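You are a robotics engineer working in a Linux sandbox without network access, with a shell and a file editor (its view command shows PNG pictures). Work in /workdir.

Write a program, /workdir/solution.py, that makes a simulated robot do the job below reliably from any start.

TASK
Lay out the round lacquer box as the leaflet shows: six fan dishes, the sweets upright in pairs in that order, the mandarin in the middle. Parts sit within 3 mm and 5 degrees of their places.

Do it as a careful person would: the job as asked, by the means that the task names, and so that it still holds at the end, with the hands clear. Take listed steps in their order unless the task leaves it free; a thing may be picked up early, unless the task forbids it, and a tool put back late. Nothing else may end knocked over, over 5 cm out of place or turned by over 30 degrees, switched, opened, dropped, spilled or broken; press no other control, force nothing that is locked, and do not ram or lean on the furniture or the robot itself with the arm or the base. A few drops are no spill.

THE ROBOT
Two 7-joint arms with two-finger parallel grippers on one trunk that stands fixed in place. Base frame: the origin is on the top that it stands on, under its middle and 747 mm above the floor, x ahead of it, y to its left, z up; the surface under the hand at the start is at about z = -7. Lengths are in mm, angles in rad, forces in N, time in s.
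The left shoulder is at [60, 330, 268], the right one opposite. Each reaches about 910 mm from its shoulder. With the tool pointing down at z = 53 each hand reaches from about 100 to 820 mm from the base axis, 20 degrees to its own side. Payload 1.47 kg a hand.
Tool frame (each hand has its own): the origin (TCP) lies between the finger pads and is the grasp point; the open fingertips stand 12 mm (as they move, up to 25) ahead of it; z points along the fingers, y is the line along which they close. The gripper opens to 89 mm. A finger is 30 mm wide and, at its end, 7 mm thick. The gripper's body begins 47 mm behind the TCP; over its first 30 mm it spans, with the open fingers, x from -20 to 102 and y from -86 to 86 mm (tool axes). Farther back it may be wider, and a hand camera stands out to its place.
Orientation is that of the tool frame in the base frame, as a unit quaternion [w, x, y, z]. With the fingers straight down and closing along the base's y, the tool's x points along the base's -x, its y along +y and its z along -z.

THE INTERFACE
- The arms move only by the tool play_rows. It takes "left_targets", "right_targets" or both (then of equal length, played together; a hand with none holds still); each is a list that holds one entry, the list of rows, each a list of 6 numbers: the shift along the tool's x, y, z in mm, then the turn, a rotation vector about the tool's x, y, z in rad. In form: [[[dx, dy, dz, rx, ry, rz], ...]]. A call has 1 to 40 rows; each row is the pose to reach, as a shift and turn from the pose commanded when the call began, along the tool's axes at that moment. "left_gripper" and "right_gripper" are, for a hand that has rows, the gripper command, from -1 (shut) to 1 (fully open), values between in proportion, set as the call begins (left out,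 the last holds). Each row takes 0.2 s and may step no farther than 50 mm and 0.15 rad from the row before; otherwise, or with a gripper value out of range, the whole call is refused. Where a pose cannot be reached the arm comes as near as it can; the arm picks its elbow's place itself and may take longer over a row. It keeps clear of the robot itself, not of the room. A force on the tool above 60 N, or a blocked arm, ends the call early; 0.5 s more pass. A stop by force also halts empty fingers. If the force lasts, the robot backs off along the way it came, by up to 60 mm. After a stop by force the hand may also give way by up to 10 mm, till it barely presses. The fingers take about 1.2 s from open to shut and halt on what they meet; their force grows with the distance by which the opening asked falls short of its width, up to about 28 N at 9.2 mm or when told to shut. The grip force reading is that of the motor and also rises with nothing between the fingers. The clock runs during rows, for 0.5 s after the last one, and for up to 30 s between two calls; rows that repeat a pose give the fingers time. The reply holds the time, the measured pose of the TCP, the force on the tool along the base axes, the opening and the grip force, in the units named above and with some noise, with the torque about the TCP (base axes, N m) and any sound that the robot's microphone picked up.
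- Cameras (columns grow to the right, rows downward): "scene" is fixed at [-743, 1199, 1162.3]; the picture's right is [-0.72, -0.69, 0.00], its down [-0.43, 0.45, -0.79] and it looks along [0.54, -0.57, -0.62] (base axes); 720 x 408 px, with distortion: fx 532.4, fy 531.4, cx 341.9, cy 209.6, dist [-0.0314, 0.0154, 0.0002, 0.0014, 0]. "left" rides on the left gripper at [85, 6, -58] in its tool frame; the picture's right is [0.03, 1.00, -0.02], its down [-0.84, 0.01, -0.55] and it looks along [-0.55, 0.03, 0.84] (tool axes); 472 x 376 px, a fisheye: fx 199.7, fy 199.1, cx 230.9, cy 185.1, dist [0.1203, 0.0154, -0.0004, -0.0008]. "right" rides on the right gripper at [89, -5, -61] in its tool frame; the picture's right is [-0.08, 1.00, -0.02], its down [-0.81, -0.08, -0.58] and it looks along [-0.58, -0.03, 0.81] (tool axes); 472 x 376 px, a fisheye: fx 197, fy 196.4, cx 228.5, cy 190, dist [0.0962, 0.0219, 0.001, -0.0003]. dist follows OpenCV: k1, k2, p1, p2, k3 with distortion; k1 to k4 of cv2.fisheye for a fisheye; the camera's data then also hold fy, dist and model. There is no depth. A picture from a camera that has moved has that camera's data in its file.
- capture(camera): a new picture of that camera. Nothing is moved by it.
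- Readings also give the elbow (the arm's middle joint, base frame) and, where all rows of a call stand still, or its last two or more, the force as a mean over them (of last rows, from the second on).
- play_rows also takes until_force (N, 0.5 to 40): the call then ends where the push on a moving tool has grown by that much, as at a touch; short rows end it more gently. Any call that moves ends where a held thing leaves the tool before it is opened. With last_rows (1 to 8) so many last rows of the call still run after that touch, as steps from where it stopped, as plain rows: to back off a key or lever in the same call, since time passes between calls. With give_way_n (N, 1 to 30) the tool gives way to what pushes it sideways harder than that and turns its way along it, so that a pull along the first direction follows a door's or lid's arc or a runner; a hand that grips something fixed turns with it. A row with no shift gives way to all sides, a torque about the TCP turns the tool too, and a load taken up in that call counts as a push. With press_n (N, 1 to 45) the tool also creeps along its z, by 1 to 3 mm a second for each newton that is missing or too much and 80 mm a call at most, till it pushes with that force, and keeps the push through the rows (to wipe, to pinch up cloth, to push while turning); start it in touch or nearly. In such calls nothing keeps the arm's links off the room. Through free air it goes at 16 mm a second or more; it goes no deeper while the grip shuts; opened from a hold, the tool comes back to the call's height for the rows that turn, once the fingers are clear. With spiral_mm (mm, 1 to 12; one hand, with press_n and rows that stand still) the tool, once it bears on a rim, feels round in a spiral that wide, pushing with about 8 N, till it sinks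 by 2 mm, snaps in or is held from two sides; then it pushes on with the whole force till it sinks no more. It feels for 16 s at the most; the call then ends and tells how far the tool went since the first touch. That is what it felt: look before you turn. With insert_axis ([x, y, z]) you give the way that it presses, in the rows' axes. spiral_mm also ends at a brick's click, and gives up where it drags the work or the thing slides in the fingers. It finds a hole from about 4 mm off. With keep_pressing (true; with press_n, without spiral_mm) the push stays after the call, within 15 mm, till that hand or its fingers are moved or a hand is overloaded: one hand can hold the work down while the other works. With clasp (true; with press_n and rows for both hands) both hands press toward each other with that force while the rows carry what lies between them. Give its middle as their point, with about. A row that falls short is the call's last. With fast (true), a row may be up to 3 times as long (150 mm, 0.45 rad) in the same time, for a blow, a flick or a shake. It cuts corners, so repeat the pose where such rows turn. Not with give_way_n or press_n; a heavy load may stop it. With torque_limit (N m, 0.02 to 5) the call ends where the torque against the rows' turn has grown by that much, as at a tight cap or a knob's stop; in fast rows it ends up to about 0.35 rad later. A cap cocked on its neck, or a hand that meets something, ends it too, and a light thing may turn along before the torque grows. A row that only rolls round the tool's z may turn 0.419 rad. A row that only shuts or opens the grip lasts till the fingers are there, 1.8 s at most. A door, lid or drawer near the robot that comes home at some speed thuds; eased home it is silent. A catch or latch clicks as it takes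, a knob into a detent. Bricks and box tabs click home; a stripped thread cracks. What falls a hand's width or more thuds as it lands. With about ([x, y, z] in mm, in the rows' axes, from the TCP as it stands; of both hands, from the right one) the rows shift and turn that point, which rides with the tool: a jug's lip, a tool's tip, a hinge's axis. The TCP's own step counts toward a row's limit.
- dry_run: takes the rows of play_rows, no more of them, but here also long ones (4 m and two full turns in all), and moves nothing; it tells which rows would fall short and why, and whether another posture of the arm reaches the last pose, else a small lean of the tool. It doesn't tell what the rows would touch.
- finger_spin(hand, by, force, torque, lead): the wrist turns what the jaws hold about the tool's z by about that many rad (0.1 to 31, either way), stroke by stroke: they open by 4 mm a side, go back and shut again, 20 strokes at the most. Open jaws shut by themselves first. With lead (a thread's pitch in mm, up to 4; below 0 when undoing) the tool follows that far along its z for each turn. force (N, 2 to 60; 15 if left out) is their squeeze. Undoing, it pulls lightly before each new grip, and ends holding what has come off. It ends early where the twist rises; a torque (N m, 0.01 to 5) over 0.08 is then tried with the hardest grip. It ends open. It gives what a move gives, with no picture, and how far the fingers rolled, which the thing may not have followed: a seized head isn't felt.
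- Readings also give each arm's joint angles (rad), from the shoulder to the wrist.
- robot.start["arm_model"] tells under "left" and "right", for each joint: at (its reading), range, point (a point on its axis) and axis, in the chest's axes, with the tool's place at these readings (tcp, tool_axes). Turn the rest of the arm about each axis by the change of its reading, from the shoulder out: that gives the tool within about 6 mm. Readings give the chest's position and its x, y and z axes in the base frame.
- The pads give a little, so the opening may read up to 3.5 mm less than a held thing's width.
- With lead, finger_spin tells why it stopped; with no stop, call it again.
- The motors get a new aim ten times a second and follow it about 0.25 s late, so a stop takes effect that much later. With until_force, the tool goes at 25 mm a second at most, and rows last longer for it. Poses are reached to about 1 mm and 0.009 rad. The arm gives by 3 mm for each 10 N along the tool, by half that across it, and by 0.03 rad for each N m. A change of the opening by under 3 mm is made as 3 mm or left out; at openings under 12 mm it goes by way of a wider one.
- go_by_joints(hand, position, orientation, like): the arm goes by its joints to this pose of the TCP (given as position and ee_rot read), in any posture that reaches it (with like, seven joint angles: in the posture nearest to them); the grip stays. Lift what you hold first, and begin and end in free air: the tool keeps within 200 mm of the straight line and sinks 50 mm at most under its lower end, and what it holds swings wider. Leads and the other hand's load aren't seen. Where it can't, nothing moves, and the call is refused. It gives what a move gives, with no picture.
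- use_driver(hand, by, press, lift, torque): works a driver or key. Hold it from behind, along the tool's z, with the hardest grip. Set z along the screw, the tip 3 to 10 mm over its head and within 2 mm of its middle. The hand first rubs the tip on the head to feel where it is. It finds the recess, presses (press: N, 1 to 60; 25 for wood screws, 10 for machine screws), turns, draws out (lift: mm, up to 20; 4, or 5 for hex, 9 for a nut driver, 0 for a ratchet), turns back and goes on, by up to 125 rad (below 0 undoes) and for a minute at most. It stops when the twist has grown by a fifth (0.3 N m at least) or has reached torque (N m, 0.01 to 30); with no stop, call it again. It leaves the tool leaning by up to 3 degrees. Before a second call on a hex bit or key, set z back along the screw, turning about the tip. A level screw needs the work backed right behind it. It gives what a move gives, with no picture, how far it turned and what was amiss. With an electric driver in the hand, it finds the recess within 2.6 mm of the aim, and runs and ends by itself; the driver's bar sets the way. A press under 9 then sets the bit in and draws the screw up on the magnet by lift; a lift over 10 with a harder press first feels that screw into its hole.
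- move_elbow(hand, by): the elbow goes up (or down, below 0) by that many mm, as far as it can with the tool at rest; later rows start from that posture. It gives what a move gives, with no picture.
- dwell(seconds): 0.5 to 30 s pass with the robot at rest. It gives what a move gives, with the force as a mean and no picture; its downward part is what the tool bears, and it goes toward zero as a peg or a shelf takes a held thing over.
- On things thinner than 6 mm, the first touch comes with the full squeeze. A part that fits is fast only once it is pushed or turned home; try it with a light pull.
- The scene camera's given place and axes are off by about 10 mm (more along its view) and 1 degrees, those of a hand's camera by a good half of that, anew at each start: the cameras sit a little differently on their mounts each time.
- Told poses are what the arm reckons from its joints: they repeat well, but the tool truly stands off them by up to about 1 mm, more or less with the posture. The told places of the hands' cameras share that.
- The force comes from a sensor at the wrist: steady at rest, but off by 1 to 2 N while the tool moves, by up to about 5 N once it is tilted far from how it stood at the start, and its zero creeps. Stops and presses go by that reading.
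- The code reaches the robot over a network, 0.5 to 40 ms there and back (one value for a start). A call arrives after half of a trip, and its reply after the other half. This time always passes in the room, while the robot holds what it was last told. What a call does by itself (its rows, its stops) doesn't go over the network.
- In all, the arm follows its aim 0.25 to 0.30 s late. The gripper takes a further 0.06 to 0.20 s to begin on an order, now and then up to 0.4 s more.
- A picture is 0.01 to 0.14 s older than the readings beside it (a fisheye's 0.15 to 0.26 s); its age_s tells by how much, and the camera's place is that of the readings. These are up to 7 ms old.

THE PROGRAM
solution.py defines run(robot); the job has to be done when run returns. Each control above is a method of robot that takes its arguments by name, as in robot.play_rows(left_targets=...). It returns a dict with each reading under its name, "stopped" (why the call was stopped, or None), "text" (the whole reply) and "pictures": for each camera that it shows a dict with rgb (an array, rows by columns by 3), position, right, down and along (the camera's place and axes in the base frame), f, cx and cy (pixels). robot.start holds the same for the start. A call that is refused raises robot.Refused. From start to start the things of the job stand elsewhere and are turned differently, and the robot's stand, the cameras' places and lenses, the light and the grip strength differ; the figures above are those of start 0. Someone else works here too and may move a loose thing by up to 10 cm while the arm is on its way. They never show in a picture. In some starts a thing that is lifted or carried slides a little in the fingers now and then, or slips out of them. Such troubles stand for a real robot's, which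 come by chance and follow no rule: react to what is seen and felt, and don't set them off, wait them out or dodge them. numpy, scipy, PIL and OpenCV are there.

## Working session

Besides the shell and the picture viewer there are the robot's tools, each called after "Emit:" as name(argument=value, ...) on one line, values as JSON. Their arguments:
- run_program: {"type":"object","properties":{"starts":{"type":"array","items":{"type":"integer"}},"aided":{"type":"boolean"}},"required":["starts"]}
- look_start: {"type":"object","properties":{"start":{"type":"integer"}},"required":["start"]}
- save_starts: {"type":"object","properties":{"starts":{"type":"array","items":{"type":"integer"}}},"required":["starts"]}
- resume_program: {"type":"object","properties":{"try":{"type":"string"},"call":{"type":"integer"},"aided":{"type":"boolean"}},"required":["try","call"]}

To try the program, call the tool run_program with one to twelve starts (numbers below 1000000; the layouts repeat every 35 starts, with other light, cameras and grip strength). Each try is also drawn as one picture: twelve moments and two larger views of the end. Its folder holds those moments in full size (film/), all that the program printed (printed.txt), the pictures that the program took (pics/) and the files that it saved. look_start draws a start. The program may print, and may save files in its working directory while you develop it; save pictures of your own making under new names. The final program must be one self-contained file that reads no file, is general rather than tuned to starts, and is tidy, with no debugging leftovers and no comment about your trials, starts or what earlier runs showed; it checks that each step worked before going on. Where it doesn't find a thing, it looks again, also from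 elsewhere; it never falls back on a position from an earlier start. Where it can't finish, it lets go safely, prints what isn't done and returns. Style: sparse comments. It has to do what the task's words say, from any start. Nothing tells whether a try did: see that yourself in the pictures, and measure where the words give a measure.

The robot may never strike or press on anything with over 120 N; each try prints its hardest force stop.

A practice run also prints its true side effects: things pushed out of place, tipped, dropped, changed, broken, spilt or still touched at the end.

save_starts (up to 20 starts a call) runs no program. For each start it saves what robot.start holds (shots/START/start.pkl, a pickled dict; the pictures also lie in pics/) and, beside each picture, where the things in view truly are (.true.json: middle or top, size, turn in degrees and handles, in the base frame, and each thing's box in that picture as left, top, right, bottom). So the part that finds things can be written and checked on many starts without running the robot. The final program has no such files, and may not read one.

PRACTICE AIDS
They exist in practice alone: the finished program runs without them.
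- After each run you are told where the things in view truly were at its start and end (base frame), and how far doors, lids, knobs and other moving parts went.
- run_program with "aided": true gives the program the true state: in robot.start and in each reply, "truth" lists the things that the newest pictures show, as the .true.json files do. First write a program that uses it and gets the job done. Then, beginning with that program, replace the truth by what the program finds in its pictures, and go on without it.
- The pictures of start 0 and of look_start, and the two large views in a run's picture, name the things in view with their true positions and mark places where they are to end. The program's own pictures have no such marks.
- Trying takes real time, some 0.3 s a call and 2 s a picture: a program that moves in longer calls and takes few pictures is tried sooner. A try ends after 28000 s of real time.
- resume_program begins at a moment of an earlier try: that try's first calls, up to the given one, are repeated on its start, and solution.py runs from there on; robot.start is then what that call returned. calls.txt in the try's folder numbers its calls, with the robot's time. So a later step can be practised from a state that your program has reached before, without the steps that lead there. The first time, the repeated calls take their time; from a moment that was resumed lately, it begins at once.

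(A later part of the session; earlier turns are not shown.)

```bash
cd /workdir && cat src/d_*.py src/e_*.py
```

```text
CELL = 4.0
TABLE_LOW, TABLE_HIGH = np.array([-100.0, -1100.0]), np.array([800.0, 900.0])


def level_grid(height, low=TABLE_LOW, high=TABLE_HIGH, step=CELL):
    return lattice(np.arange(low[0], high[0], step), np.arange(low[1], high[1], step), [height])[:, :, 0]


def on_map(table_map, points):
    cells = np.moveaxis((points[..., :2] - TABLE_LOW) / CELL, -1, 0)
    return ndimage.map_coordinates(table_map, cells.reshape(2, -1), order=1).reshape(cells.shape[1:])


def blur(image, sigma):
    return cv2.GaussianBlur(image.astype(np.float32), (0, 0), sigma)


def patch(reach):
    steps = np.arange(-reach, reach + 1)
    return lattice(steps, steps, [0])[:, :, 0]


def mean_over(image, weights):
    return cv2.filter2D(image.astype(np.float32), -1, (weights / weights.sum()).astype(np.float32))


def summits(score, apart, least):
    """The cells at which a score peaks, best first."""
    tops = cv2.dilate(score, (span(patch(apart)) <= apart).astype(np.uint8))
    return sorted(map(tuple, np.argwhere((score == tops) & (score > least))), key=lambda cell: -score[cell])


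def find_box(views, scale=1.0):
    """Where the table shows a red rim with a red middle, or None."""
    grid = level_grid(0.7 * BOX_HEIGHT)
    red = weight = 0
    for view in views:
        trust = view.sees(grid) * view.steepness(grid) ** 6
        red, weight = red + trust * (view.sample(view.chroma, grid)[..., 0] > 0.7), weight + trust
    red, radius = red / (weight + 0.003), span(patch(40)) * CELL / scale
    score = mean_over(red, radius < 42) + mean_over(red, abs(radius - 113) < 5) - 2 * mean_over(red, abs(radius - 135) < 9)
    cells = summits(score, 30, 0.6)
    return grid[cells[0]] * [1, 1, 0] if cells else None


def wood_chroma(views, box):
    around = box.at + np.array([140, 160, 180, 200])[:, None, None] * box.scale * CIRCLE
    seen = np.concatenate([view.sample(view.chroma, around)[view.sees(around)] for view in views])[:, :2]
    stray = span(seen - np.median(seen, 0))
    return np.median(seen[stray <= np.median(stray)], 0)


def unlike_wood(difference):
    """Wood in the shade is darker and more yellow, which counts for little."""
    paler, pinker, lighter = np.moveaxis(turned(difference, -2.05), -1, 0)
    return np.hypot(np.maximum(paler, -paler / 3), pinker) + 0.2 * excess(lighter - 0.1) + excess(-0.6 - lighter)


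def against_wood(view, grid):
    """The picture laid flat: its colour less that of the wood nearby, and how far to trust it."""
    trust = view.sees(grid) * excess(view.steepness(grid)) ** 6
    colour = view.colour(grid)
    coarse = blur(colour, 1)[::2, ::2]
    wood = coarse * [0, 0, 1]
    for _ in range(10):
        bare = ndimage.binary_erosion((trust[::2, ::2] > 0.002) & (unlike_wood(coarse - wood) < 0.065))[..., None]
        wood = blur(coarse * bare, 10) / (blur(bare, 10)[..., None] + [0.002, 0.002, 1e-5])
        wood = (blur(coarse * bare, 3) + 0.03 * wood) / (blur(bare, 3)[..., None] + 0.03)
    return colour - cv2.resize(wood, colour.shape[1::-1]), trust


def wood_seen(views, grid):
    """Where each view shows wood, and where they do on the whole."""
    differences, trusts = zip(*(against_wood(view, grid) for view in views))
    woods = unlike_wood(np.array(differences)) < 0.11
    return woods, ((woods * trusts).sum(0) + 6e-5) / (sum(trusts) + 1e-4)


def largest_patch(mask):
    patches, _ = ndimage.label(ndimage.binary_opening(mask, span(patch(2)) <= 2))
    return patches == np.bincount(patches[patches > 0], minlength=2).argmax()


def find_tray(views, box):
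    """The largest patch near the box that has wood along four square sides, or None."""
    grid = level_grid(TRAY_HEIGHT * box.scale)
    wood = wood_seen(views, grid)[1]
    wood[(span(grid - box.at) < BOX_RADIUS * box.scale + 4) | (stand_gap(grid * [1, 1, 0]) < 6)] = 0.6
    depth = CELL * ndimage.distance_transform_edt(~largest_patch(wood > 0.5))
    steps, best = np.arange(40.0, 230), (1.6, None)
    for cell in summits(blur(depth, 5) * (depth < 135) * (span(grid - box.at) < 550), 25, 55):
        for yaw in np.radians(np.arange(-45, 45, 0.75)):
            lines = turned(lattice(steps, np.arange(-72, 73, 6), [0])[:, :, 0], yaw + np.pi / 2 * np.arange(4)[:, None, None])
            shares = on_map(wood, grid[cell] + lines).mean(2)
            edges = shares[:, 6:] - np.maximum.accumulate(shares, 1)[:, :-6]
            if edges.max(1).sum() > best[0] and edges.max(1).min() > 0.15:
                ahead, behind = steps[edges.argmax(1) + 3].reshape(2, 2)
                at = grid[cell] * [1, 1, 0] + turned(np.r_[ahead - behind, 0] / 2, yaw)
                best = edges.max(1).sum(), Tray(at, yaw, box.scale, (ahead + behind) / 2)
    return best[1]


def height_limit(ground):
    """How high things can be that hide the table: wide ones are boards that lean back, the others are small."""
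    row = np.arange(len(ground))[:, None]
    front, back = np.maximum.accumulate(ground * row), np.logical_or.accumulate(ground[::-1])[::-1]
    hidden = ~ground & (front > 0)
    board = ndimage.binary_dilation(ndimage.binary_opening(hidden, np.ones((1, 50))), iterations=12, mask=hidden)
    radius = CELL * ndimage.maximum_filter(ndimage.distance_transform_edt(hidden & back), 13)
    return np.where(board, 12 + 1.9 * CELL * (row - front), np.clip(4.5 * radius - 10, 0, 115) * hidden)


class Room:
    """Distances from whatever else stands about. Space is free where a view sees table or set through it."""
    STEP, TOP = 8.0, 296.0

    def __init__(self, views, covered):
        table = level_grid(0)
        (woods, wood), covered = wood_seen(views, table), covered(table, 12)
        ground = largest_patch((wood > 0.5) | covered)
        grid = level_grid(0, step=self.STEP)[:, :, None] + np.arange(0, self.TOP, self.STEP)[:, None] * UP
        taken = grid[..., 2] < on_map(height_limit(ground), grid)
        for view, wood in zip(views, woods):
            bare = (wood & ground | covered) & view.sees(table)
            behind = view.position + (grid - view.position) * view.position[2] / (view.position[2] - grid[..., 2:])
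            taken &= on_map(bare.astype(np.float32), behind) < 0.8
        self.field = self.STEP * (ndimage.distance_transform_edt(~taken) - ndimage.distance_transform_edt(taken))

    def gap(self, points):
        cells = (points - np.r_[TABLE_LOW, 0]).reshape(-1, 3).T / self.STEP
        gap = ndimage.map_coordinates(self.field, cells, order=1, mode="nearest").reshape(points.shape[:-1])
        return np.maximum(gap, points[..., 2] - self.TOP)


def find_dishes(views, scale, covered, wanted):
    """Fan-shaped white patches with wood or known things all round them, where `wanted` holds; best first."""
    grid = level_grid(0.6 * DISH_HEIGHT * scale)
    colours, trusts = map(np.array, zip(*(against_wood(view, grid) for view in views)))
    whites = np.clip((colours[..., 1] - colours[..., 0]) / 0.16, 0, 1) * (colours[..., 0] < 0.1)
    maps = np.array([np.where(colours[..., 2] > -0.45, whites, 0.2), np.clip(unlike_wood(colours) / 0.1 - 0.3, 0, 1)])
    white, other = ((maps * trusts ** 1.5).sum(1) + 1e-4) / ((trusts ** 1.5).sum(0) + 3e-4) * ~covered(grid)
    yaws, scores = np.radians(np.arange(0, 360, 6)), []
    for yaw in yaws:
        distance = dish_distance(turned(patch(24) * CELL / scale, -yaw))
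        scores.append(mean_over(white, np.clip(-distance - 1, 0, 4)) - mean_over(other, np.clip(distance, 0, 4) * excess(26 - distance)))
    scores, dishes = np.dstack(scores), []
    for cell in summits(scores.max(2) * wanted(grid), 12, 0.4)[:8]:
        near = tuple(slice(max(index - 5, 0), index + 6) for index in cell)
        by_yaw, fits = scores[near].max((0, 1)), []
        for k in np.flatnonzero((by_yaw == ndimage.maximum_filter(by_yaw, 7, mode="wrap")) & (by_yaw > by_yaw.max() - 0.1)):
            guess = Thing("dish", grid[near].reshape(-1, 3)[scores[near][..., k].argmax()] * [1, 1, 0], scale, yaws[k])
            dish, share = fit_dish(best_views(views, guess.at), guess, reaches=(9, 6, 4, 3))
            fits.append(replace(dish if share > 0.3 else guess, belief=by_yaw[k] + 0.3 * share))
        dishes.append(max(fits, key=lambda dish: dish.belief))
    return sorted(dishes, key=lambda dish: -dish.belief)


def round_spots(views, shape, scale, low, high, wanted):
    """Places at which something of this shape's size stands out all round, best first."""
    grid = level_grid(scale * (shape.waist + 2), low, high, scale * shape.radius / 6)
    total = weight = 0
    for view in views:
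        flat = blur(view.colour(grid) * [1, 1, 0.5], 1)
        sides = []
        for out in CIRCLE[::6, :2]:
            inner, outer = (np.roll(flat, np.round(k * out).astype(int), (0, 1)) for k in (3.6, 8))
            sides.append(np.linalg.norm(inner - outer, axis=-1))
        trust = ndimage.minimum_filter(view.sees(grid), 11) * view.steepness(grid) ** 6
        total, weight = total + trust * np.sort(sides, 0)[1:5].mean(0), weight + trust
    score = blur(total / (weight + 0.01), 1) * wanted(grid).astype(np.float32)
    return [grid[cell] * [1, 1, 0] for cell in summits(score, 9, 0.035)[:40]]


def colours_of(views, thing):
    """The colour of a round thing and that of its background."""
    own, behind, weights = [], [], []
    for view in views:
        points, normals, _ = silhouette(thing, view)
        middle = thing.at + points.mean(0)
        inside = middle + np.array([0.2, 0.45, 0.65])[:, None, None] * (points - points.mean(0))
        inside, around = inside[view.sees(inside)], thing.at + points + 7 * normals
        around = view.colour(around[view.sees(around)]) if view.sees(around).sum() > 5 else None
        if len(inside) > 40 and around is not None:
            own.append(view.colour(inside).mean(0))
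            behind.append(np.median(around[around[:, 2] >= np.median(around[:, 2])], 0))
            weights.append(view.worth(middle) + 1e-6)
    if not weights:
        return np.full((2, 3), 9.0)
    return np.average([own, behind], 1, weights)


def colour_misfit(views, thing, white):
    """How far, in tolerances, a thing's colour is from that of its kind."""
    (own, behind), (mean, stray) = colours_of(views, thing), COLOURS[thing.kind]
    if span(behind[:2] - white) > 0.1:
        behind = np.r_[white, behind[2] + 0.15 if span(behind) < 0.3 else own[2] - mean[2]]
    return np.linalg.norm((own - behind - mean) / stray)


def contrast(views, thing):
    """The step in colour across a round thing's outline."""
    steps = [np.zeros((1, 3))]
    for view in views:
        points, normals, _ = silhouette(thing, view)
        inner, outer = thing.at + points - 2 * normals, thing.at + points + 2 * normals
        steps.append((view.colour(inner) - view.colour(outer))[view.sees(outer)])
    return np.linalg.norm(np.median(np.concatenate(steps), 0) * [1, 1, 0.4])


def find_rounds(views, kinds, scale, around, reach, floor, wanted):
    """For each spot that may be one of these kinds: the thing of each kind as it fits there."""
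    shapes = {Thing(kind, around, scale).shape: kind for kind in kinds}
    found = []
    for spot in round_spots(views, next(iter(shapes)), scale, around[:2] - reach, around[:2] + reach, wanted):
        fits = {shape: fit_round(best_views(views, spot), Thing(kind, spot + floor(spot) * UP, scale))
                for shape, kind in shapes.items()}
        if max(share for _, share in fits.values()) > 0.68:
            fits = [fits[Thing(kind, spot, scale).shape] for kind in kinds]
            found.append([replace(thing, kind=kind, belief=share) for kind, (thing, share) in zip(kinds, fits)])
    return found


def name_rounds(views, found, white):
    """Share the kinds out among the spots, by colour and outline."""
    if not found:
        return []
    costs = np.array([[colour_misfit(best_views(views, thing.at), thing, white) + 4 * (1 - thing.belief)
                       for thing in fits] for fits in found])
    pairs = zip(*optimize.linear_sum_assignment(np.minimum(costs, 5)))
    return [found[spot][kind] for spot, kind in pairs if costs[spot, kind] < 5]


SHOULDER = np.array([60.0, 330.0, 268.0])
FULLY_OPEN = 88.7
HIGH = 330.0


def tool_axes(yaw, tilt):
    yaw, tilt = np.broadcast_arrays(yaw, tilt)
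    out, c, s = unit(yaw), np.cos(tilt)[..., None], np.sin(tilt)[..., None]
    return np.stack([s * UP - c * out, np.cross(UP, out), -s * out - c * UP], -1)


def raised(poses, by):
    return poses + np.asarray(by, float)[..., None] * [0, 0, 1, 0, 0]


def at_height(poses, height):
    return raised(poses, height - poses[..., 2])


class Hand:
    """One arm. Rows count from the pose last commanded, so that pose is tracked as `aim`."""

    def __init__(self, robot, name):
        self.robot, self.name = robot, name
        self.side = 1 if name == "left" else -1
        self.base = SHOULDER * [1, self.side, 0]
        self.table, self.wood, self.mount_error = -5.0, np.zeros(2), np.zeros(6)
        self.read(robot.start)
        self.aim, self.aim_axes = self.position, self.axes
        position, axes = camera_place(robot.start["pictures"][name])
        self.mount = self.axes.T @ (position - self.position), self.axes.T @ axes
        self.rest = self.overhead(1.1, 400)

    def read(self, reply):
        self.position, self.force, self.joints, turn = (
            np.array(reply[f"{self.name}_{key}"], float) for key in ("position", "force", "joint angles", "ee_rot"))
        self.axes = Rotation.from_quat(np.roll(turn, -1)).as_matrix()
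        self.opening = reply[f"{self.name}_width"]
        self.clamps = reply[f"{self.name}_finger_force"] > 8 and self.opening > 1.5
        return reply["stopped"]

    @property
    def pose(self):
        wrist = np.pi + self.side * self.joints[6]
        roll = wrist + wrapped(bearing(self.aim_axes[:, 1]) - np.pi / 2 - bearing(self.aim - self.base) - wrist)
        return np.r_[self.aim - self.table * UP, roll, np.arctan2(self.aim_axes[2, 0], -self.aim_axes[2, 2])]

    @property
    def contorted(self):
        return abs(self.joints[2]) > 1.4 or abs(self.joints[4]) > 1.5 or self.joints[5] < 0

    def yaw(self, poses):
        return bearing(poses[..., :3] - self.base) + poses[..., 3]

    def frame(self, poses):
        return tool_axes(self.yaw(poses), poses[..., 4])

    def carried(self, poses, points):
        """Where points of the tool frame are at each pose."""
        return poses[..., None, :3] + points @ np.swapaxes(self.frame(poses), -1, -2)

    def poses(self, places, yaws, tilt):
        rolls = (yaws - bearing(places - self.base)) % (2 * np.pi)
        return np.concatenate([places, np.stack(np.broadcast_arrays(rolls, tilt), -1)], -1)

    def to_polar(self, poses):
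        offset = poses[..., :3] - self.base
        return np.concatenate([np.stack([span(offset), bearing(offset)], -1), poses[..., 2:]], -1)

    def from_polar(self, polar):
        return np.concatenate([(self.base + polar[..., :1] * unit(polar[..., 1]))[..., :2], polar[..., 2:]], -1)

    def overhead(self, outward, radius):
        return self.from_polar(np.array([radius, self.side * outward, HIGH, np.pi, 0.25]))

    def between(self, start, end, shares):
        """Poses on the way from start to end, which bends round the arm's base."""
        start, end = self.to_polar(start)[..., None, :], self.to_polar(end)[..., None, :]
        return self.from_polar(start + np.reshape(shares, (-1, 1)) * (end - start))

    def effort(self, start, end, step=45.0):
        """How many rows the way takes at full speed."""
        start, end = self.to_polar(start), self.to_polar(end)
        out, round_, up, roll, tilt = np.moveaxis(end - start, -1, 0)
        length = np.sqrt(out ** 2 + (round_ * np.maximum(start[..., 0], end[..., 0])) ** 2 + up ** 2)
        return np.maximum(length / step, np.hypot(round_ + roll, tilt) / 0.13)

    def strain(self, poses):
        """A cost that grows as the arm folds up, stretches out or runs out of roll."""
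        flange = poses[..., :3] - 247 * self.frame(poses)[..., 2] - self.base - SHOULDER * UP
        reach = np.hypot(span(flange) - 76, flange[..., 2])
        return ((excess(215 - span(flange)) / 20) ** 2 + (excess(146 - reach) / 5) ** 2 + (excess(reach - 600) / 20) ** 2
                + (excess(np.abs(poses[..., 3] - np.pi) - 2.85) / 0.07) ** 2)

    def rows(self, poses):
        """Poses as rows, with turns that run on smoothly beyond half a circle."""
        shifts = (poses[:, :3] + self.table * UP - self.aim) @ self.aim_axes
        turns = np.r_[np.zeros((1, 3)), Rotation.from_matrix(self.aim_axes.T @ self.frame(poses)).as_rotvec()]
        for before, turn in zip(turns, turns[1:]):
            turn += 2 * np.pi * normalised(turn) * round((before - turn) @ normalised(turn) / (2 * np.pi))
        return np.c_[shifts, turns[1:]]

    def targets(self, rows):
        return {f"{self.name}_targets": [rows.tolist()]}

    def out_of_reach(self, path):
        """The first pose on a path that the arm would not reach, or None."""
        legs = [(a, b, self.effort(a, b)) for a, b in zip([self.pose] + path, path) if self.effort(a, b) > 0.01]
        stride = max(3.0, sum(effort for _, _, effort in legs) / (40 - len(legs)))
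        poses = [self.between(a, b, np.linspace(0, 1, int(effort / stride) + 2)[1:]) for a, b, effort in legs]
        poses = np.concatenate(poses or [[self.pose]])
        rows = self.rows(poses)
        within_a_turn = np.logical_and.accumulate(np.linalg.norm(rows[:, 3:], axis=1) < 5.4)
        short = re.search(r"fall short: row (\d+)", self.robot.dry_run(**self.targets(rows[within_a_turn]))["text"])
        return poses[int(short[1]) - 1] if short else None

    def move(self, goal, step=45.0, **guard):
        """Ease over to a pose. Returns why the arm did not get there, or None."""
        effort = self.effort(self.pose, goal, step)
        if effort > 22:
            return self.move(self.between(self.pose, goal, 0.5)[0], step, **guard) or self.move(goal, step, **guard)
        rows = np.arange(int(effort) + 3) + 0.5
        speeds = np.minimum(2, np.minimum(rows, rows[::-1]))
        poses = self.between(self.pose, goal, np.r_[np.cumsum(speeds) / speeds.sum(), 1])
        reply = self.robot.play_rows(**self.targets(self.rows(poses)), **guard)
        stopped = self.read(reply)
        self.aim, self.aim_axes = goal[:3] + self.table * UP, self.frame(goal)
        miss, twist = self.position - self.aim, Rotation.from_matrix(self.aim_axes.T @ self.axes).as_rotvec()
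        if not stopped and np.linalg.norm(np.r_[miss, 100 * twist]) > (2.5 if "out of reach" in reply["text"] else 12):
            stopped = "the arm fell short"
        trust = 1.0 if stopped else 0.4 if step <= 15 else 0.15
        self.aim, self.aim_axes = self.aim + trust * miss, self.aim_axes @ Rotation.from_rotvec(trust * twist).as_matrix()
        return stopped

    def follow(self, path, step=45.0):
        for start, goal in zip([self.pose] + path, path):
            stopped = self.effort(start, goal, 15.0) > 0.02 and self.move(goal, step)
            if stopped:
                raise Trouble(stopped)

    def lower(self, goal, step, force=3.0):
        """Feel the way straight down to a pose. Returns how far above it the hand was stopped twice."""
        touch = np.inf
        while self.move(goal, step, until_force=force):
            self.aim, self.aim_axes = np.r_[goal[:2], self.position[2]], self.frame(goal)
            if touch - self.position[2] < 1:
                break
            touch = self.position[2]
        return self.position[2] - self.table - goal[2]

    def wait(self, **order):
        return self.read(self.robot.play_rows(**self.targets(np.zeros((2, 6))), **order))

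    def open_to(self, opening):
        self.wait(**{f"{self.name}_gripper": float(np.clip(2 * opening / FULLY_OPEN - 1, -1, 1))})

    def settle_at(self, opening):
        """Set the jaws and wait till they are at rest: they bounce on soft things."""
        self.open_to(opening)
        for _ in range(5):
            before = self.opening
            if not self.wait() and abs(self.opening - before) < 0.5:
                break

    def straighten(self):
        """Bring the elbow back over the line from the shoulder to the hand."""
        pose = self.to_polar(self.pose)
        like = [-self.side * pose[1], -0.4, 0.0, 2.2, 0.0, 1.2, self.side * (pose[3] - np.pi)]
        turn = np.roll(Rotation.from_matrix(self.aim_axes).as_quat(), 1)
        self.read(self.robot.go_by_joints(hand=self.name, position=self.aim.tolist(), orientation=turn.tolist(),
                                          like=np.array(like).tolist()))

    def look(self):
        return View(self.robot.capture(camera=self.name)["pictures"][self.name], self)
```

```bash
cd /workdir && cat src/f_*.py src/g_*.py
```

```text
class Scene:
    """What is known of the table: the box, the parts of the set, and the room around them."""

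    def __init__(self):
        self.box = self.room = self.tray = None
        self.white = np.array([-0.15, 0.2])
        self.things = []

    def placed(self, key):
        return next((thing for thing in self.things if thing.place == key), None)

    def loose(self, kind):
        return [thing for thing in self.things if thing.kind == kind and thing.place is None]

    def dishes_in_box(self):
        return [thing for thing in self.things if thing.kind == "dish" and thing.place is not None]

    def unseen(self, kinds):
        """One entry for each part of these kinds whose whereabouts are not known."""
        known = [thing.kind for thing in self.things]
        return [kind for kind in kinds for _ in range(len(PLACES[kind]) - known.count(kind))]

    def parts(self, near, without=None, reach=190):
        return [thing for thing in self.things if thing is not without and span(thing.at - near) < reach]

    def bodies(self, near, without=None, reach=190):
        return [body for body in (self.box, self.tray) if body] + self.parts(near, without, reach)

    def tray_gap(self, points):
        return self.tray.level_gap(points) if self.tray else np.full(points.shape[:-1], 999.0)

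    def set_gap(self, points, without=None):
        """Level distance from the box and the parts."""
        gap = span(points - self.box.at) - BOX_RADIUS * self.box.scale
        for thing in self.things:
            if thing is not without:
                gap = np.minimum(gap, thing.distance(points * [1, 1, 0] + (thing.at[2] + 2) * UP))
        return gap

    def covered(self, points, margin=0.0):
        return np.min([self.set_gap(points), self.tray_gap(points), stand_gap(points * [1, 1, 0])], 0) < margin

    def floor(self, at):
        """The height at which a round thing stands at this place."""
        height = TRAY_FLOOR if self.tray_gap(at) < 0 else 0.0
        if span(at - self.box.at) < BOX_RADIUS * self.box.scale:
            height = BOX_FLOOR + DISH_FLOOR * (span(at - self.box.at) > DISH_INNER * self.box.scale)
        return height * self.box.scale

    def target(self, key):
        """A part in its place. A sweet's place lies halfway between what the box and its dish say."""
        target = self.box.place(key)
        dish = self.placed(key[:1]) if len(key) == 2 else None
        if dish:
            cell = self.box.place(key[:1])
            by_dish = dish.at + turned(target.at - cell.at, dish.yaw - cell.yaw)
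            target.at[:2] = (target.at + by_dish)[:2] / 2
        return target

    def move_box(self, box):
        for thing in self.things:
            if span(thing.at - self.box.at) < BOX_RADIUS * box.scale:
                thing.at = box.at + turned(thing.at - self.box.at, box.yaw - self.box.yaw)
                thing.yaw += box.yaw - self.box.yaw
        self.box = box

    def track_box(self, views, held=()):
        """Fit the box anew; False if it is not about where it was."""
        dishes, past = self.dishes_in_box(), self.parts(self.box.at) + list(held)
        for reaches in ((3, 2), (8, 5, 3, 2)):
            box, share = fit_box(views, self.box, dishes, past, reaches)
            if share > 0.55:
                self.move_box(box)
                return True
        return False

    def locate_box(self, views):
        """Fit the box, also if it has been moved; its cells keep their numbers."""
        at = find_box(views, self.box.scale)
        if at is not None and span(at - self.box.at) < 8 and self.track_box(views):
            return True
        self.move_box(replace(self.box, at=self.box.at if at is None else at))
        self.move_box(fit_box(views, self.box, self.dishes_in_box(), (), (10, 6, 4))[0])
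        self.move_box(replace(self.box, yaw=box_yaw(views, self.box, self.dishes_in_box())))
        return self.track_box(views)

    def track(self, views, thing):
        """Fit a part anew; False if it is not about where it was."""
        past = self.bodies(thing.at, thing, 130)
        if thing.kind == "dish":
            fitted, share = fit_dish(views, thing, past, (3, 2) if thing.place else (8, 5, 3, 2.5))
            found = share > 0.65
        else:
            fitted, share = fit_round(views, thing, past)
            found = share > 0.58 and contrast(views, fitted) > 0.085 and colour_misfit(views, fitted, self.white) < 6
        if found:
            thing.at, thing.yaw = fitted.at, fitted.yaw
        return found

    def detect(self, views, kind, around, reach):
        """Forget the loose parts like `kind` around a place, and find them there afresh."""
        kinds, scale = SWEETS if kind in SWEETS else (kind,), self.box.scale
        self.things = [thing for thing in self.things
                       if thing.place is not None or thing.kind not in kinds or span(thing.at - around) > reach]
        kept = [thing.at for thing in self.things if kind == "dish" or thing.kind != "dish"]

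        def wanted(points):
            apart = np.min([span(points - at) for at in kept] + [stand_gap(points + 20 * UP) + 15], 0)
            return (span(points - around) < reach + 10) & (apart > 22) & (self.room.gap(points + 140 * UP) > 0)

        missing = self.unseen(kinds)
        if not missing:
            return
        if kind == "dish":
            found = find_dishes(views, scale, self.covered, wanted)[:len(missing)]
        else:
            spots = find_rounds(views, missing, scale, around, reach + 40, self.floor, wanted)
            if len(missing) > 6 and len(spots) > 6:
                self.white = np.median([colours_of(views, fits[0])[1, :2] for fits in spots[:10]], 0)
            found = name_rounds(views, spots, self.white)
        for thing in found:
            self.things.append(thing)
            thing.place = next((key for key in PLACES[thing.kind] if span(self.target(key).at - thing.at) < 8), None)


TILTS = (0.0, 0.2, 0.35, 0.5, 0.65, 0.85)
HOVER, CARRY = 60.0, 47.0
COST_LIMIT = 14.0


@dataclass(frozen=True, eq=False)
class Grasp:
    """How a part sits in the hand: its foot from the TCP and its yaw, both against the tool's yaw."""
    tilt: float
    offset: np.ndarray
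    turn: float
    width: float
    tight: float
    loose: float
    cost: float

    def poses(self, hand, at, yaws):
        return hand.poses(at - turned(self.offset, yaws), yaws, self.tilt)

    def held(self, thing, tcp, yaw):
        return replace(thing, at=tcp + turned(self.offset, yaw), yaw=yaw + self.turn)


@dataclass(eq=False)
class Move:
    cost: float
    hand: Hand
    thing: Thing
    grasp: Grasp
    opening: float
    pick: np.ndarray
    target: Thing
    put: np.ndarray
    is_push: bool = False

    def end_near(self, pose):
        return min(self.pick, self.put, key=lambda end: span(end - pose))


def tilt_cost(tilt):
    return 2 * tilt + 10 * excess(tilt - 0.6)


def round_grasps(thing, firmer=0.0):
    """Sweets are held near one end of the pads, which keeps the fingers off the side wall of their dish."""
    shape, scale = thing.shape, thing.scale
    width = shape.width * scale
    tight, loose = width - shape.squeeze - firmer, width + (8 if shape is MANDARIN else 1.1)
    for tilt in TILTS:
        for along in (0,) if shape is MANDARIN and tilt < 0.3 else (-9,) if tilt else (-8, 8):
            edge, rib = np.array([[along, 0, 0], [-RIB_HALF, 0, -RIB_START]] + tip_ahead(tight) * UP) @ tool_axes(0, tilt).T
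            height = shape.grip_height * scale
            if shape is not MANDARIN:
                height = min(height, (DISH_HEIGHT - DISH_FLOOR) * scale - rib[2] + edge[2])
            yield Grasp(tilt, edge - height * UP, 0.0, width, tight, loose, tilt_cost(tilt))


def push_grasps(sweet):
    """A sweet against one pad. A ball is pushed above its dish's rim, a cookie with the rib just over it."""
    scale, is_ball = sweet.scale, sweet.shape is BALL
    width = scale * (BALL_AT_RIM if is_ball else sweet.shape.width)
    lowest = [-PLATE_HALF, 0, 0] if is_ball else [-RIB_HALF, 0, -RIB_START]
    for tilt, opening, side in product(TILTS, (width + 8, 70 * scale, FULLY_OPEN), (-1, 1)):
        for along in (-11.5,) if tilt else (-8, 0, 8):
            points = [[along, side * (opening - width) / 2, 0], lowest] + tip_ahead(opening) * UP
            middle, low = points @ tool_axes(0, tilt).T
            offset = np.r_[middle[:2], low[2] - 0.5 - (DISH_HEIGHT - DISH_FLOOR) * scale]
            yield Grasp(tilt, offset, -side * np.pi / 2, opening, opening, opening, tilt_cost(tilt) + abs(along) / 30)


def dish_grasps(dish, to_box):
    """Across the dish, or else by one wall; on the way to the box, only by what will stand above it."""
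    scale, deep = dish.scale, 9.0 if to_box else 13.0
    holds = [([-1.1, 0, DISH_HEIGHT], 0.0, 60.7, deep, 0.0)]
    holds += [(RIM_POINTS[k], bearing(RIM_NORMALS[k]), 5.0, depth, 3.5 if to_box else 2.0)
              for k, depth in ((7, deep), (15, deep), (23, deep), (54, 12.0), (73, 12.0))]
    for point, closing, width, depth, cost in holds:
        for tilt in TILTS:
            slope = max(np.tan(tilt), 1e-6)
            to_middle = (scale * depth * slope - min(30 * np.cos(tilt), scale * depth / slope)) / 2
            on_rim = tool_axes(0, tilt) @ [-15, 0, tip_ahead(scale * width - 2)] + [to_middle, 0, scale * depth]
            for turn in (np.pi / 2 - closing, -np.pi / 2 - closing):
                yield Grasp(tilt, on_rim - scale * turned(point, turn), turn, scale * width, scale * width - 10,
                            scale * width + 7, cost + 3 * tilt + 15 * excess(slope - depth / 30))


def shortfall(gaps, wanted, leeway):
    return (excess(wanted - gaps.min(-1)) / leeway) ** 2


def stretch(hand, at):
    """How far a place is outside the ring in which a hand can take any roll."""
    return excess(np.abs(span(at - hand.base) - 440) - 190) / 15


def finger_points(opening):
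    return np.concatenate(gripper_parts(opening)[:2])


class Planner:
    """Chooses hand, grasp, place and route by one cost: strain on the arm and nearness to anything."""

    def __init__(self, scene, hands):
        self.scene, self.hands = scene, hands
        self.failed, self.left_behind = [], []

    def risk(self, hand, poses, opening, bodies=()):
        bulk = hand.carried(poses, hand_bulk(opening))
        return (hand.strain(poses) + shortfall(stand_gap(bulk, hand.side), 16, 6) + shortfall(bulk[..., 2], 25, 4)
                + shortfall(nearest_gap(bodies, bulk, 10.0), 10, 3) + shortfall(self.scene.room.gap(bulk), 20, 9))

    def finger_risk(self, hand, poses, opening, bodies, wanted, leeway):
        fingers = hand.carried(poses, finger_points(opening))
        gaps = np.minimum(nearest_gap(bodies, fingers, wanted), stand_gap(fingers))
        return shortfall(gaps, wanted, leeway) + shortfall(gaps, 0, 0.25)

    @staticmethod
    def misgiving(hand, poses, failed, breadth=1.0):
        """A cost for poses like those that have already failed."""
        return sum(weight * np.exp(-(((poses - pose) / [20, 20, 60, 0.3, 0.1] / breadth) ** 2).sum(-1))
                   for other, pose, weight in failed if other is hand)

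    def route(self, hand, start, goal, opening, level, load=None, without=None):
        """Waypoints to a goal, at least as high as `level`, turning where there is room to."""
        a, b = hand.to_polar(start), hand.to_polar(goal)
        routes = []
        for lift in (0, 35, 80, 160, 230):
            up, over = (at_height(end, max(end[2], min(level + lift, HIGH))) for end in (a, b))
            routes.append([up, up, over, over])
            for share in (0.0, 0.5, 1.0):
                radius, azimuth = a[:2] + share * (b[:2] - a[:2])
                for via in (np.clip(radius, 280, 560), 260, 380, 500):
                    routes.append([up, np.r_[via, azimuth, up[2:]], np.r_[via, azimuth, over[2:]], over])
        routes = hand.from_polar(np.array([[a, *route, b] for route in routes]))
        points = finger_points(opening)[::8] if load is None else load
        bodies = self.scene.bodies(start[:3], without, 2000)
        lengths = hand.effort(routes[:, :-1], routes[:, 1:]).sum(1) / 20
        lengths += excess(routes[:, 1, 2] - level) / (300 if load is None else 80)

        def risk(poses):
            low = hand.carried(poses, points)
            gaps = np.minimum(nearest_gap(bodies, low, 5.0), stand_gap(low, hand.side) - 5)
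            return self.risk(hand, poses, opening) + shortfall(gaps, 5, 1.5) + shortfall(self.scene.room.gap(low), 10, 6)

        at_ends = risk(np.array([start, goal]))
        best, choice = np.inf, 0
        for index in np.argsort(lengths, kind="stable"):
            if lengths[index] < best:
                poses = hand.between(routes[index, :-1], routes[index, 1:], np.linspace(0, 1, 13)[1:]).reshape(-1, 5)
                excused = [cost * (span(poses - end) < 25) for cost, end in zip(at_ends, (start, goal))]
                cost = lengths[index] + excess(risk(poses) - np.maximum(*excused)).max()
                best, choice = min((best, choice), (cost, index))
        return list(routes[choice, 1:])

    def carry_route(self, hand, thing, grasp, start, put):
        level = CARRY * thing.scale - grasp.offset[2]
        outline = RIM_POINTS[::3] * [1, 1, 0] if thing.kind == "dish" else thing.shape.radius * CIRCLE[::6]
        load = (grasp.offset + thing.scale * turned(outline, grasp.turn)) @ tool_axes(0, grasp.tilt)
        start = at_height(start, max(level, start[2]))
        return [start] + self.route(hand, start, at_height(put, level), grasp.width, level, load, thing)

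    def stands(self, hand, ideal):
        """Poses beside some ideal ones from which to take a picture, and their costs."""
        shifts = np.concatenate([np.zeros((1, 3))] + [reach * CIRCLE[::9] for reach in (35, 80, 140, 210)])
        poses = ideal[:, None] + np.pad(shifts, ((0, 0), (0, 2)))
        costs = self.risk(hand, poses, FULLY_OPEN) + stretch(hand, poses[..., :3]) / 4 + span(shifts) / 60
        costs += shortfall(self.scene.room.gap(hand.carried(poses, lattice([-15, 15], [-50, 0, 50], [20]).reshape(-1, 3))), 10, 6)
        return poses.reshape(-1, 5), costs.ravel()

    def viewpoints(self, hand, at, height, turn):
        """Poses from which the hand's camera looks down on a place, past the fingers, and their costs."""
        yaws = turn + np.linspace(0, 2 * np.pi, 12, endpoint=False)
        ideal = hand.poses(at * [1, 1, 0] + height * UP - tool_axes(yaws, 0.3) @ hand.mount[0], yaws, 0.3)
        poses, costs = self.stands(hand, ideal)
        sights = normalised(at - hand.carried(poses, hand.mount[0][None])[:, 0])
        low_in_picture = (sights * (hand.frame(poses) @ hand.mount[1][:, 1])).sum(1)
        return poses, costs + (excess(low_in_picture + 0.1) / 0.06) ** 2

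    def picks(self, hand, thing, grasp, yaws):
        """The poses at which a part can be taken, with the best opening for each and its cost."""
        poses, bodies = grasp.poses(hand, thing.at, yaws), self.scene.bodies(thing.at, thing)
        openings = grasp.width + np.array([14, 8, 3])
        costs = np.array([self.finger_risk(hand, poses, opening, bodies, wanted, 1.2) + cost
                          for opening, wanted, cost in zip(openings, (3.0, 2.5, 0.5), (0, 0.4, 4))])
        cost = costs.min(0) + self.risk(hand, poses, openings[0], bodies) + self.misgiving(hand, poses, self.failed)
        return poses, openings[costs.argmin(0)], cost

    def puts(self, hand, thing, grasp, target):
        """The poses at which a part can be let go, and their costs."""
        bodies = self.scene.bodies(target.at, thing)
        if target.place and thing.kind != "dish":
            flips = [0, np.pi] if grasp.tilt else [np.pi * (grasp.offset[0] < 0)]
            flip, askew, inward, aside = lattice(flips, np.radians(np.arange(-16, 17, 4)), np.arange(0.5, 3.1, 0.5),
                                                 [0.4, 1.2]).reshape(-1, 4).T
            to_wall = target.yaw + target.place[1] * np.pi / 2
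            at = target.at - inward[:, None] * unit(target.yaw) - aside[:, None] * unit(to_wall)
            poses = grasp.poses(hand, at, to_wall + askew + flip)
            rib = tool_axes(0, grasp.tilt)[2] @ [-RIB_HALF, 0, tip_ahead(grasp.tight) - RIB_START]
            poses = at_height(poses, target.at[2] + (DISH_HEIGHT - DISH_FLOOR) * thing.scale - rib)
            cost = (self.finger_risk(hand, raised(poses, 2.5), grasp.tight, bodies, 2.5, 1.0) + 0.1 * inward ** 2
                    + self.finger_risk(hand, raised(poses, 1.5), grasp.loose, bodies, 1.0, 1.0) + 0.3 * aside ** 2)
        else:
            yaws = np.array([target.yaw - grasp.turn]) if target.place else np.radians(np.arange(0, 360, 30))
            poses = grasp.poses(hand, target.at, yaws)
            cost = self.finger_risk(hand, poses, grasp.loose, bodies, 1.0, 0.8)
        return poses, cost + self.risk(hand, poses, grasp.loose, bodies) + self.misgiving(hand, poses, self.failed)

    def push_poses(self, hand, sweet, grasp, target, yaws):
        """Where pushes begin and end, and how far from its target each leaves the sweet."""
        ways = unit(yaws + grasp.turn)
        ends = sweet.at + excess(ways @ (target.at - sweet.at))[..., None] * ways
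        return grasp.poses(hand, sweet.at - (2.0 if sweet.shape is BALL else 1.0) * ways, yaws), grasp.poses(hand, ends, yaws), span(ends - target.at)

    def pushes(self, sweet, target):
        """Ways to push a sweet that is in its dish nearer to its place."""
        moves, bodies, error = [], self.scene.bodies(sweet.at, sweet, 150), target.at - sweet.at
        for hand, grasp in product(self.hands, push_grasps(sweet)):
            yaws = bearing(error) - grasp.turn + np.radians(np.arange(-56, 57, 7))
            starts, ends, rests = self.push_poses(hand, sweet, grasp, target, yaws)
            useful = (rests < span(error) - 0.4) & (hand.strain(starts) < COST_LIMIT)
            if useful.any():
                starts, ends = starts[useful], ends[useful]
                costs = (grasp.cost + 5 * rests[useful] / span(error) + self.risk(hand, starts, grasp.loose, bodies)
                         + self.misgiving(hand, starts, self.failed) + hand.effort(hand.pose, starts) / 40)
                for poses, leeway in ((starts, 0.8), (ends, 1.2)):
                    costs += self.finger_risk(hand, raised(poses, 1.5), grasp.loose, bodies, 2.0, leeway)
                moves += [Move(cost, hand, sweet, grasp, grasp.loose, start, target, end, True)
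                          for cost, start, end in zip(costs, starts, ends) if cost < COST_LIMIT]
        return moves

    def spare_places(self, thing, targets):
        """Free spots, on the table or for a sweet on the tray, from where some hand can go on to the box."""
        scene, spots = self.scene, level_grid(0, step=12).reshape(-1, 3)
        room = {"dish": 75, "mandarin": 50}.get(thing.kind, 30)
        if thing.kind in SWEETS:
            gaps = np.where(scene.tray_gap(spots) < -30, scene.set_gap(spots, thing), 0)
        else:
            gaps = np.min([scene.set_gap(spots, thing), scene.tray_gap(spots), stand_gap(spots), scene.room.gap(spots)], 0)

        onward = np.min([stretch(hand, spots) + min(stretch(hand, target.at) for target in targets)
                         for hand in self.hands], 0)
        costs = onward + excess(room - gaps) + span(spots - thing.at) / 200 + 99 * (span(spots - thing.at) < 25)
        places = []
        while len(places) < 5 and gaps[costs.argmin()] > room - 6:
            spot = spots[costs.argmin()]
            places.append(replace(thing, at=spot + scene.floor(spot) * UP, place=None))
            costs[span(spots - spot) < 50] = np.inf
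        return places

    def moves(self, things, targets):
        """Ways to bring one of the parts to one of the targets."""
        moves = []
        for hand, thing in product(self.hands, things):
            is_dish = thing.kind == "dish"
            firmer = 1.2 * min(2, sum(span(thing.at - at) < 5 for at in self.left_behind))
            for grasp in dish_grasps(thing, targets[0].place) if is_dish else round_grasps(thing, firmer):
                yaws = np.array([thing.yaw - grasp.turn]) if is_dish else np.radians(np.arange(0, 360, 7.5))
                yaws = yaws[hand.strain(grasp.poses(hand, thing.at, yaws)) < COST_LIMIT]
                if not len(yaws) or grasp.cost > COST_LIMIT:
                    continue
                picks, openings, pick_costs = self.picks(hand, thing, grasp, yaws)
                pick_costs += grasp.cost + hand.effort(hand.pose, picks) / 150 + span(thing.at - hand.base) / 1500
                for target in targets if pick_costs.min() < COST_LIMIT else []:
                    puts, put_costs = self.puts(hand, thing, grasp, target)
                    costs = pick_costs[:, None] + put_costs + hand.effort(picks[:, None], puts) / 80
                    moves += [Move(costs[k].min(), hand, thing, grasp, openings[k], picks[k], target, puts[costs[k].argmin()])
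                              for k in np.argsort(costs.min(1))[:8]]
        return [move for move in moves if move.cost < COST_LIMIT]

    def plan(self, things, targets):
        """Moves to a target and, where these are all awkward, to a handier spot first."""
        awkward = [min(stretch(hand, target.at) for hand in self.hands) for target in targets]
        if max(awkward) > 3:
            targets = [targets[np.argmax(awkward)]]
        moves = self.moves(things, targets)
        for thing in things if min((move.cost for move in moves), default=np.inf) > 5 else []:
            for spare in self.spare_places(thing, targets):
                onward = [move.cost for move in self.moves([spare], targets)]
                if onward:
                    moves += [replace(move, cost=move.cost + min(onward) + 1) for move in self.moves([thing], [spare])]
        return moves

    def approach(self, hand, goal):
        return self.route(hand, hand.pose, goal, hand.opening, min(goal[2], 90)) if self.scene.room else [goal]

    def whole_way(self, move):
        carry = [] if move.is_push else self.carry_route(move.hand, move.thing, move.grasp, move.pick, move.put)
        return self.approach(move.hand, raised(move.pick, HOVER)) + [move.pick] + carry + [move.put]
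```

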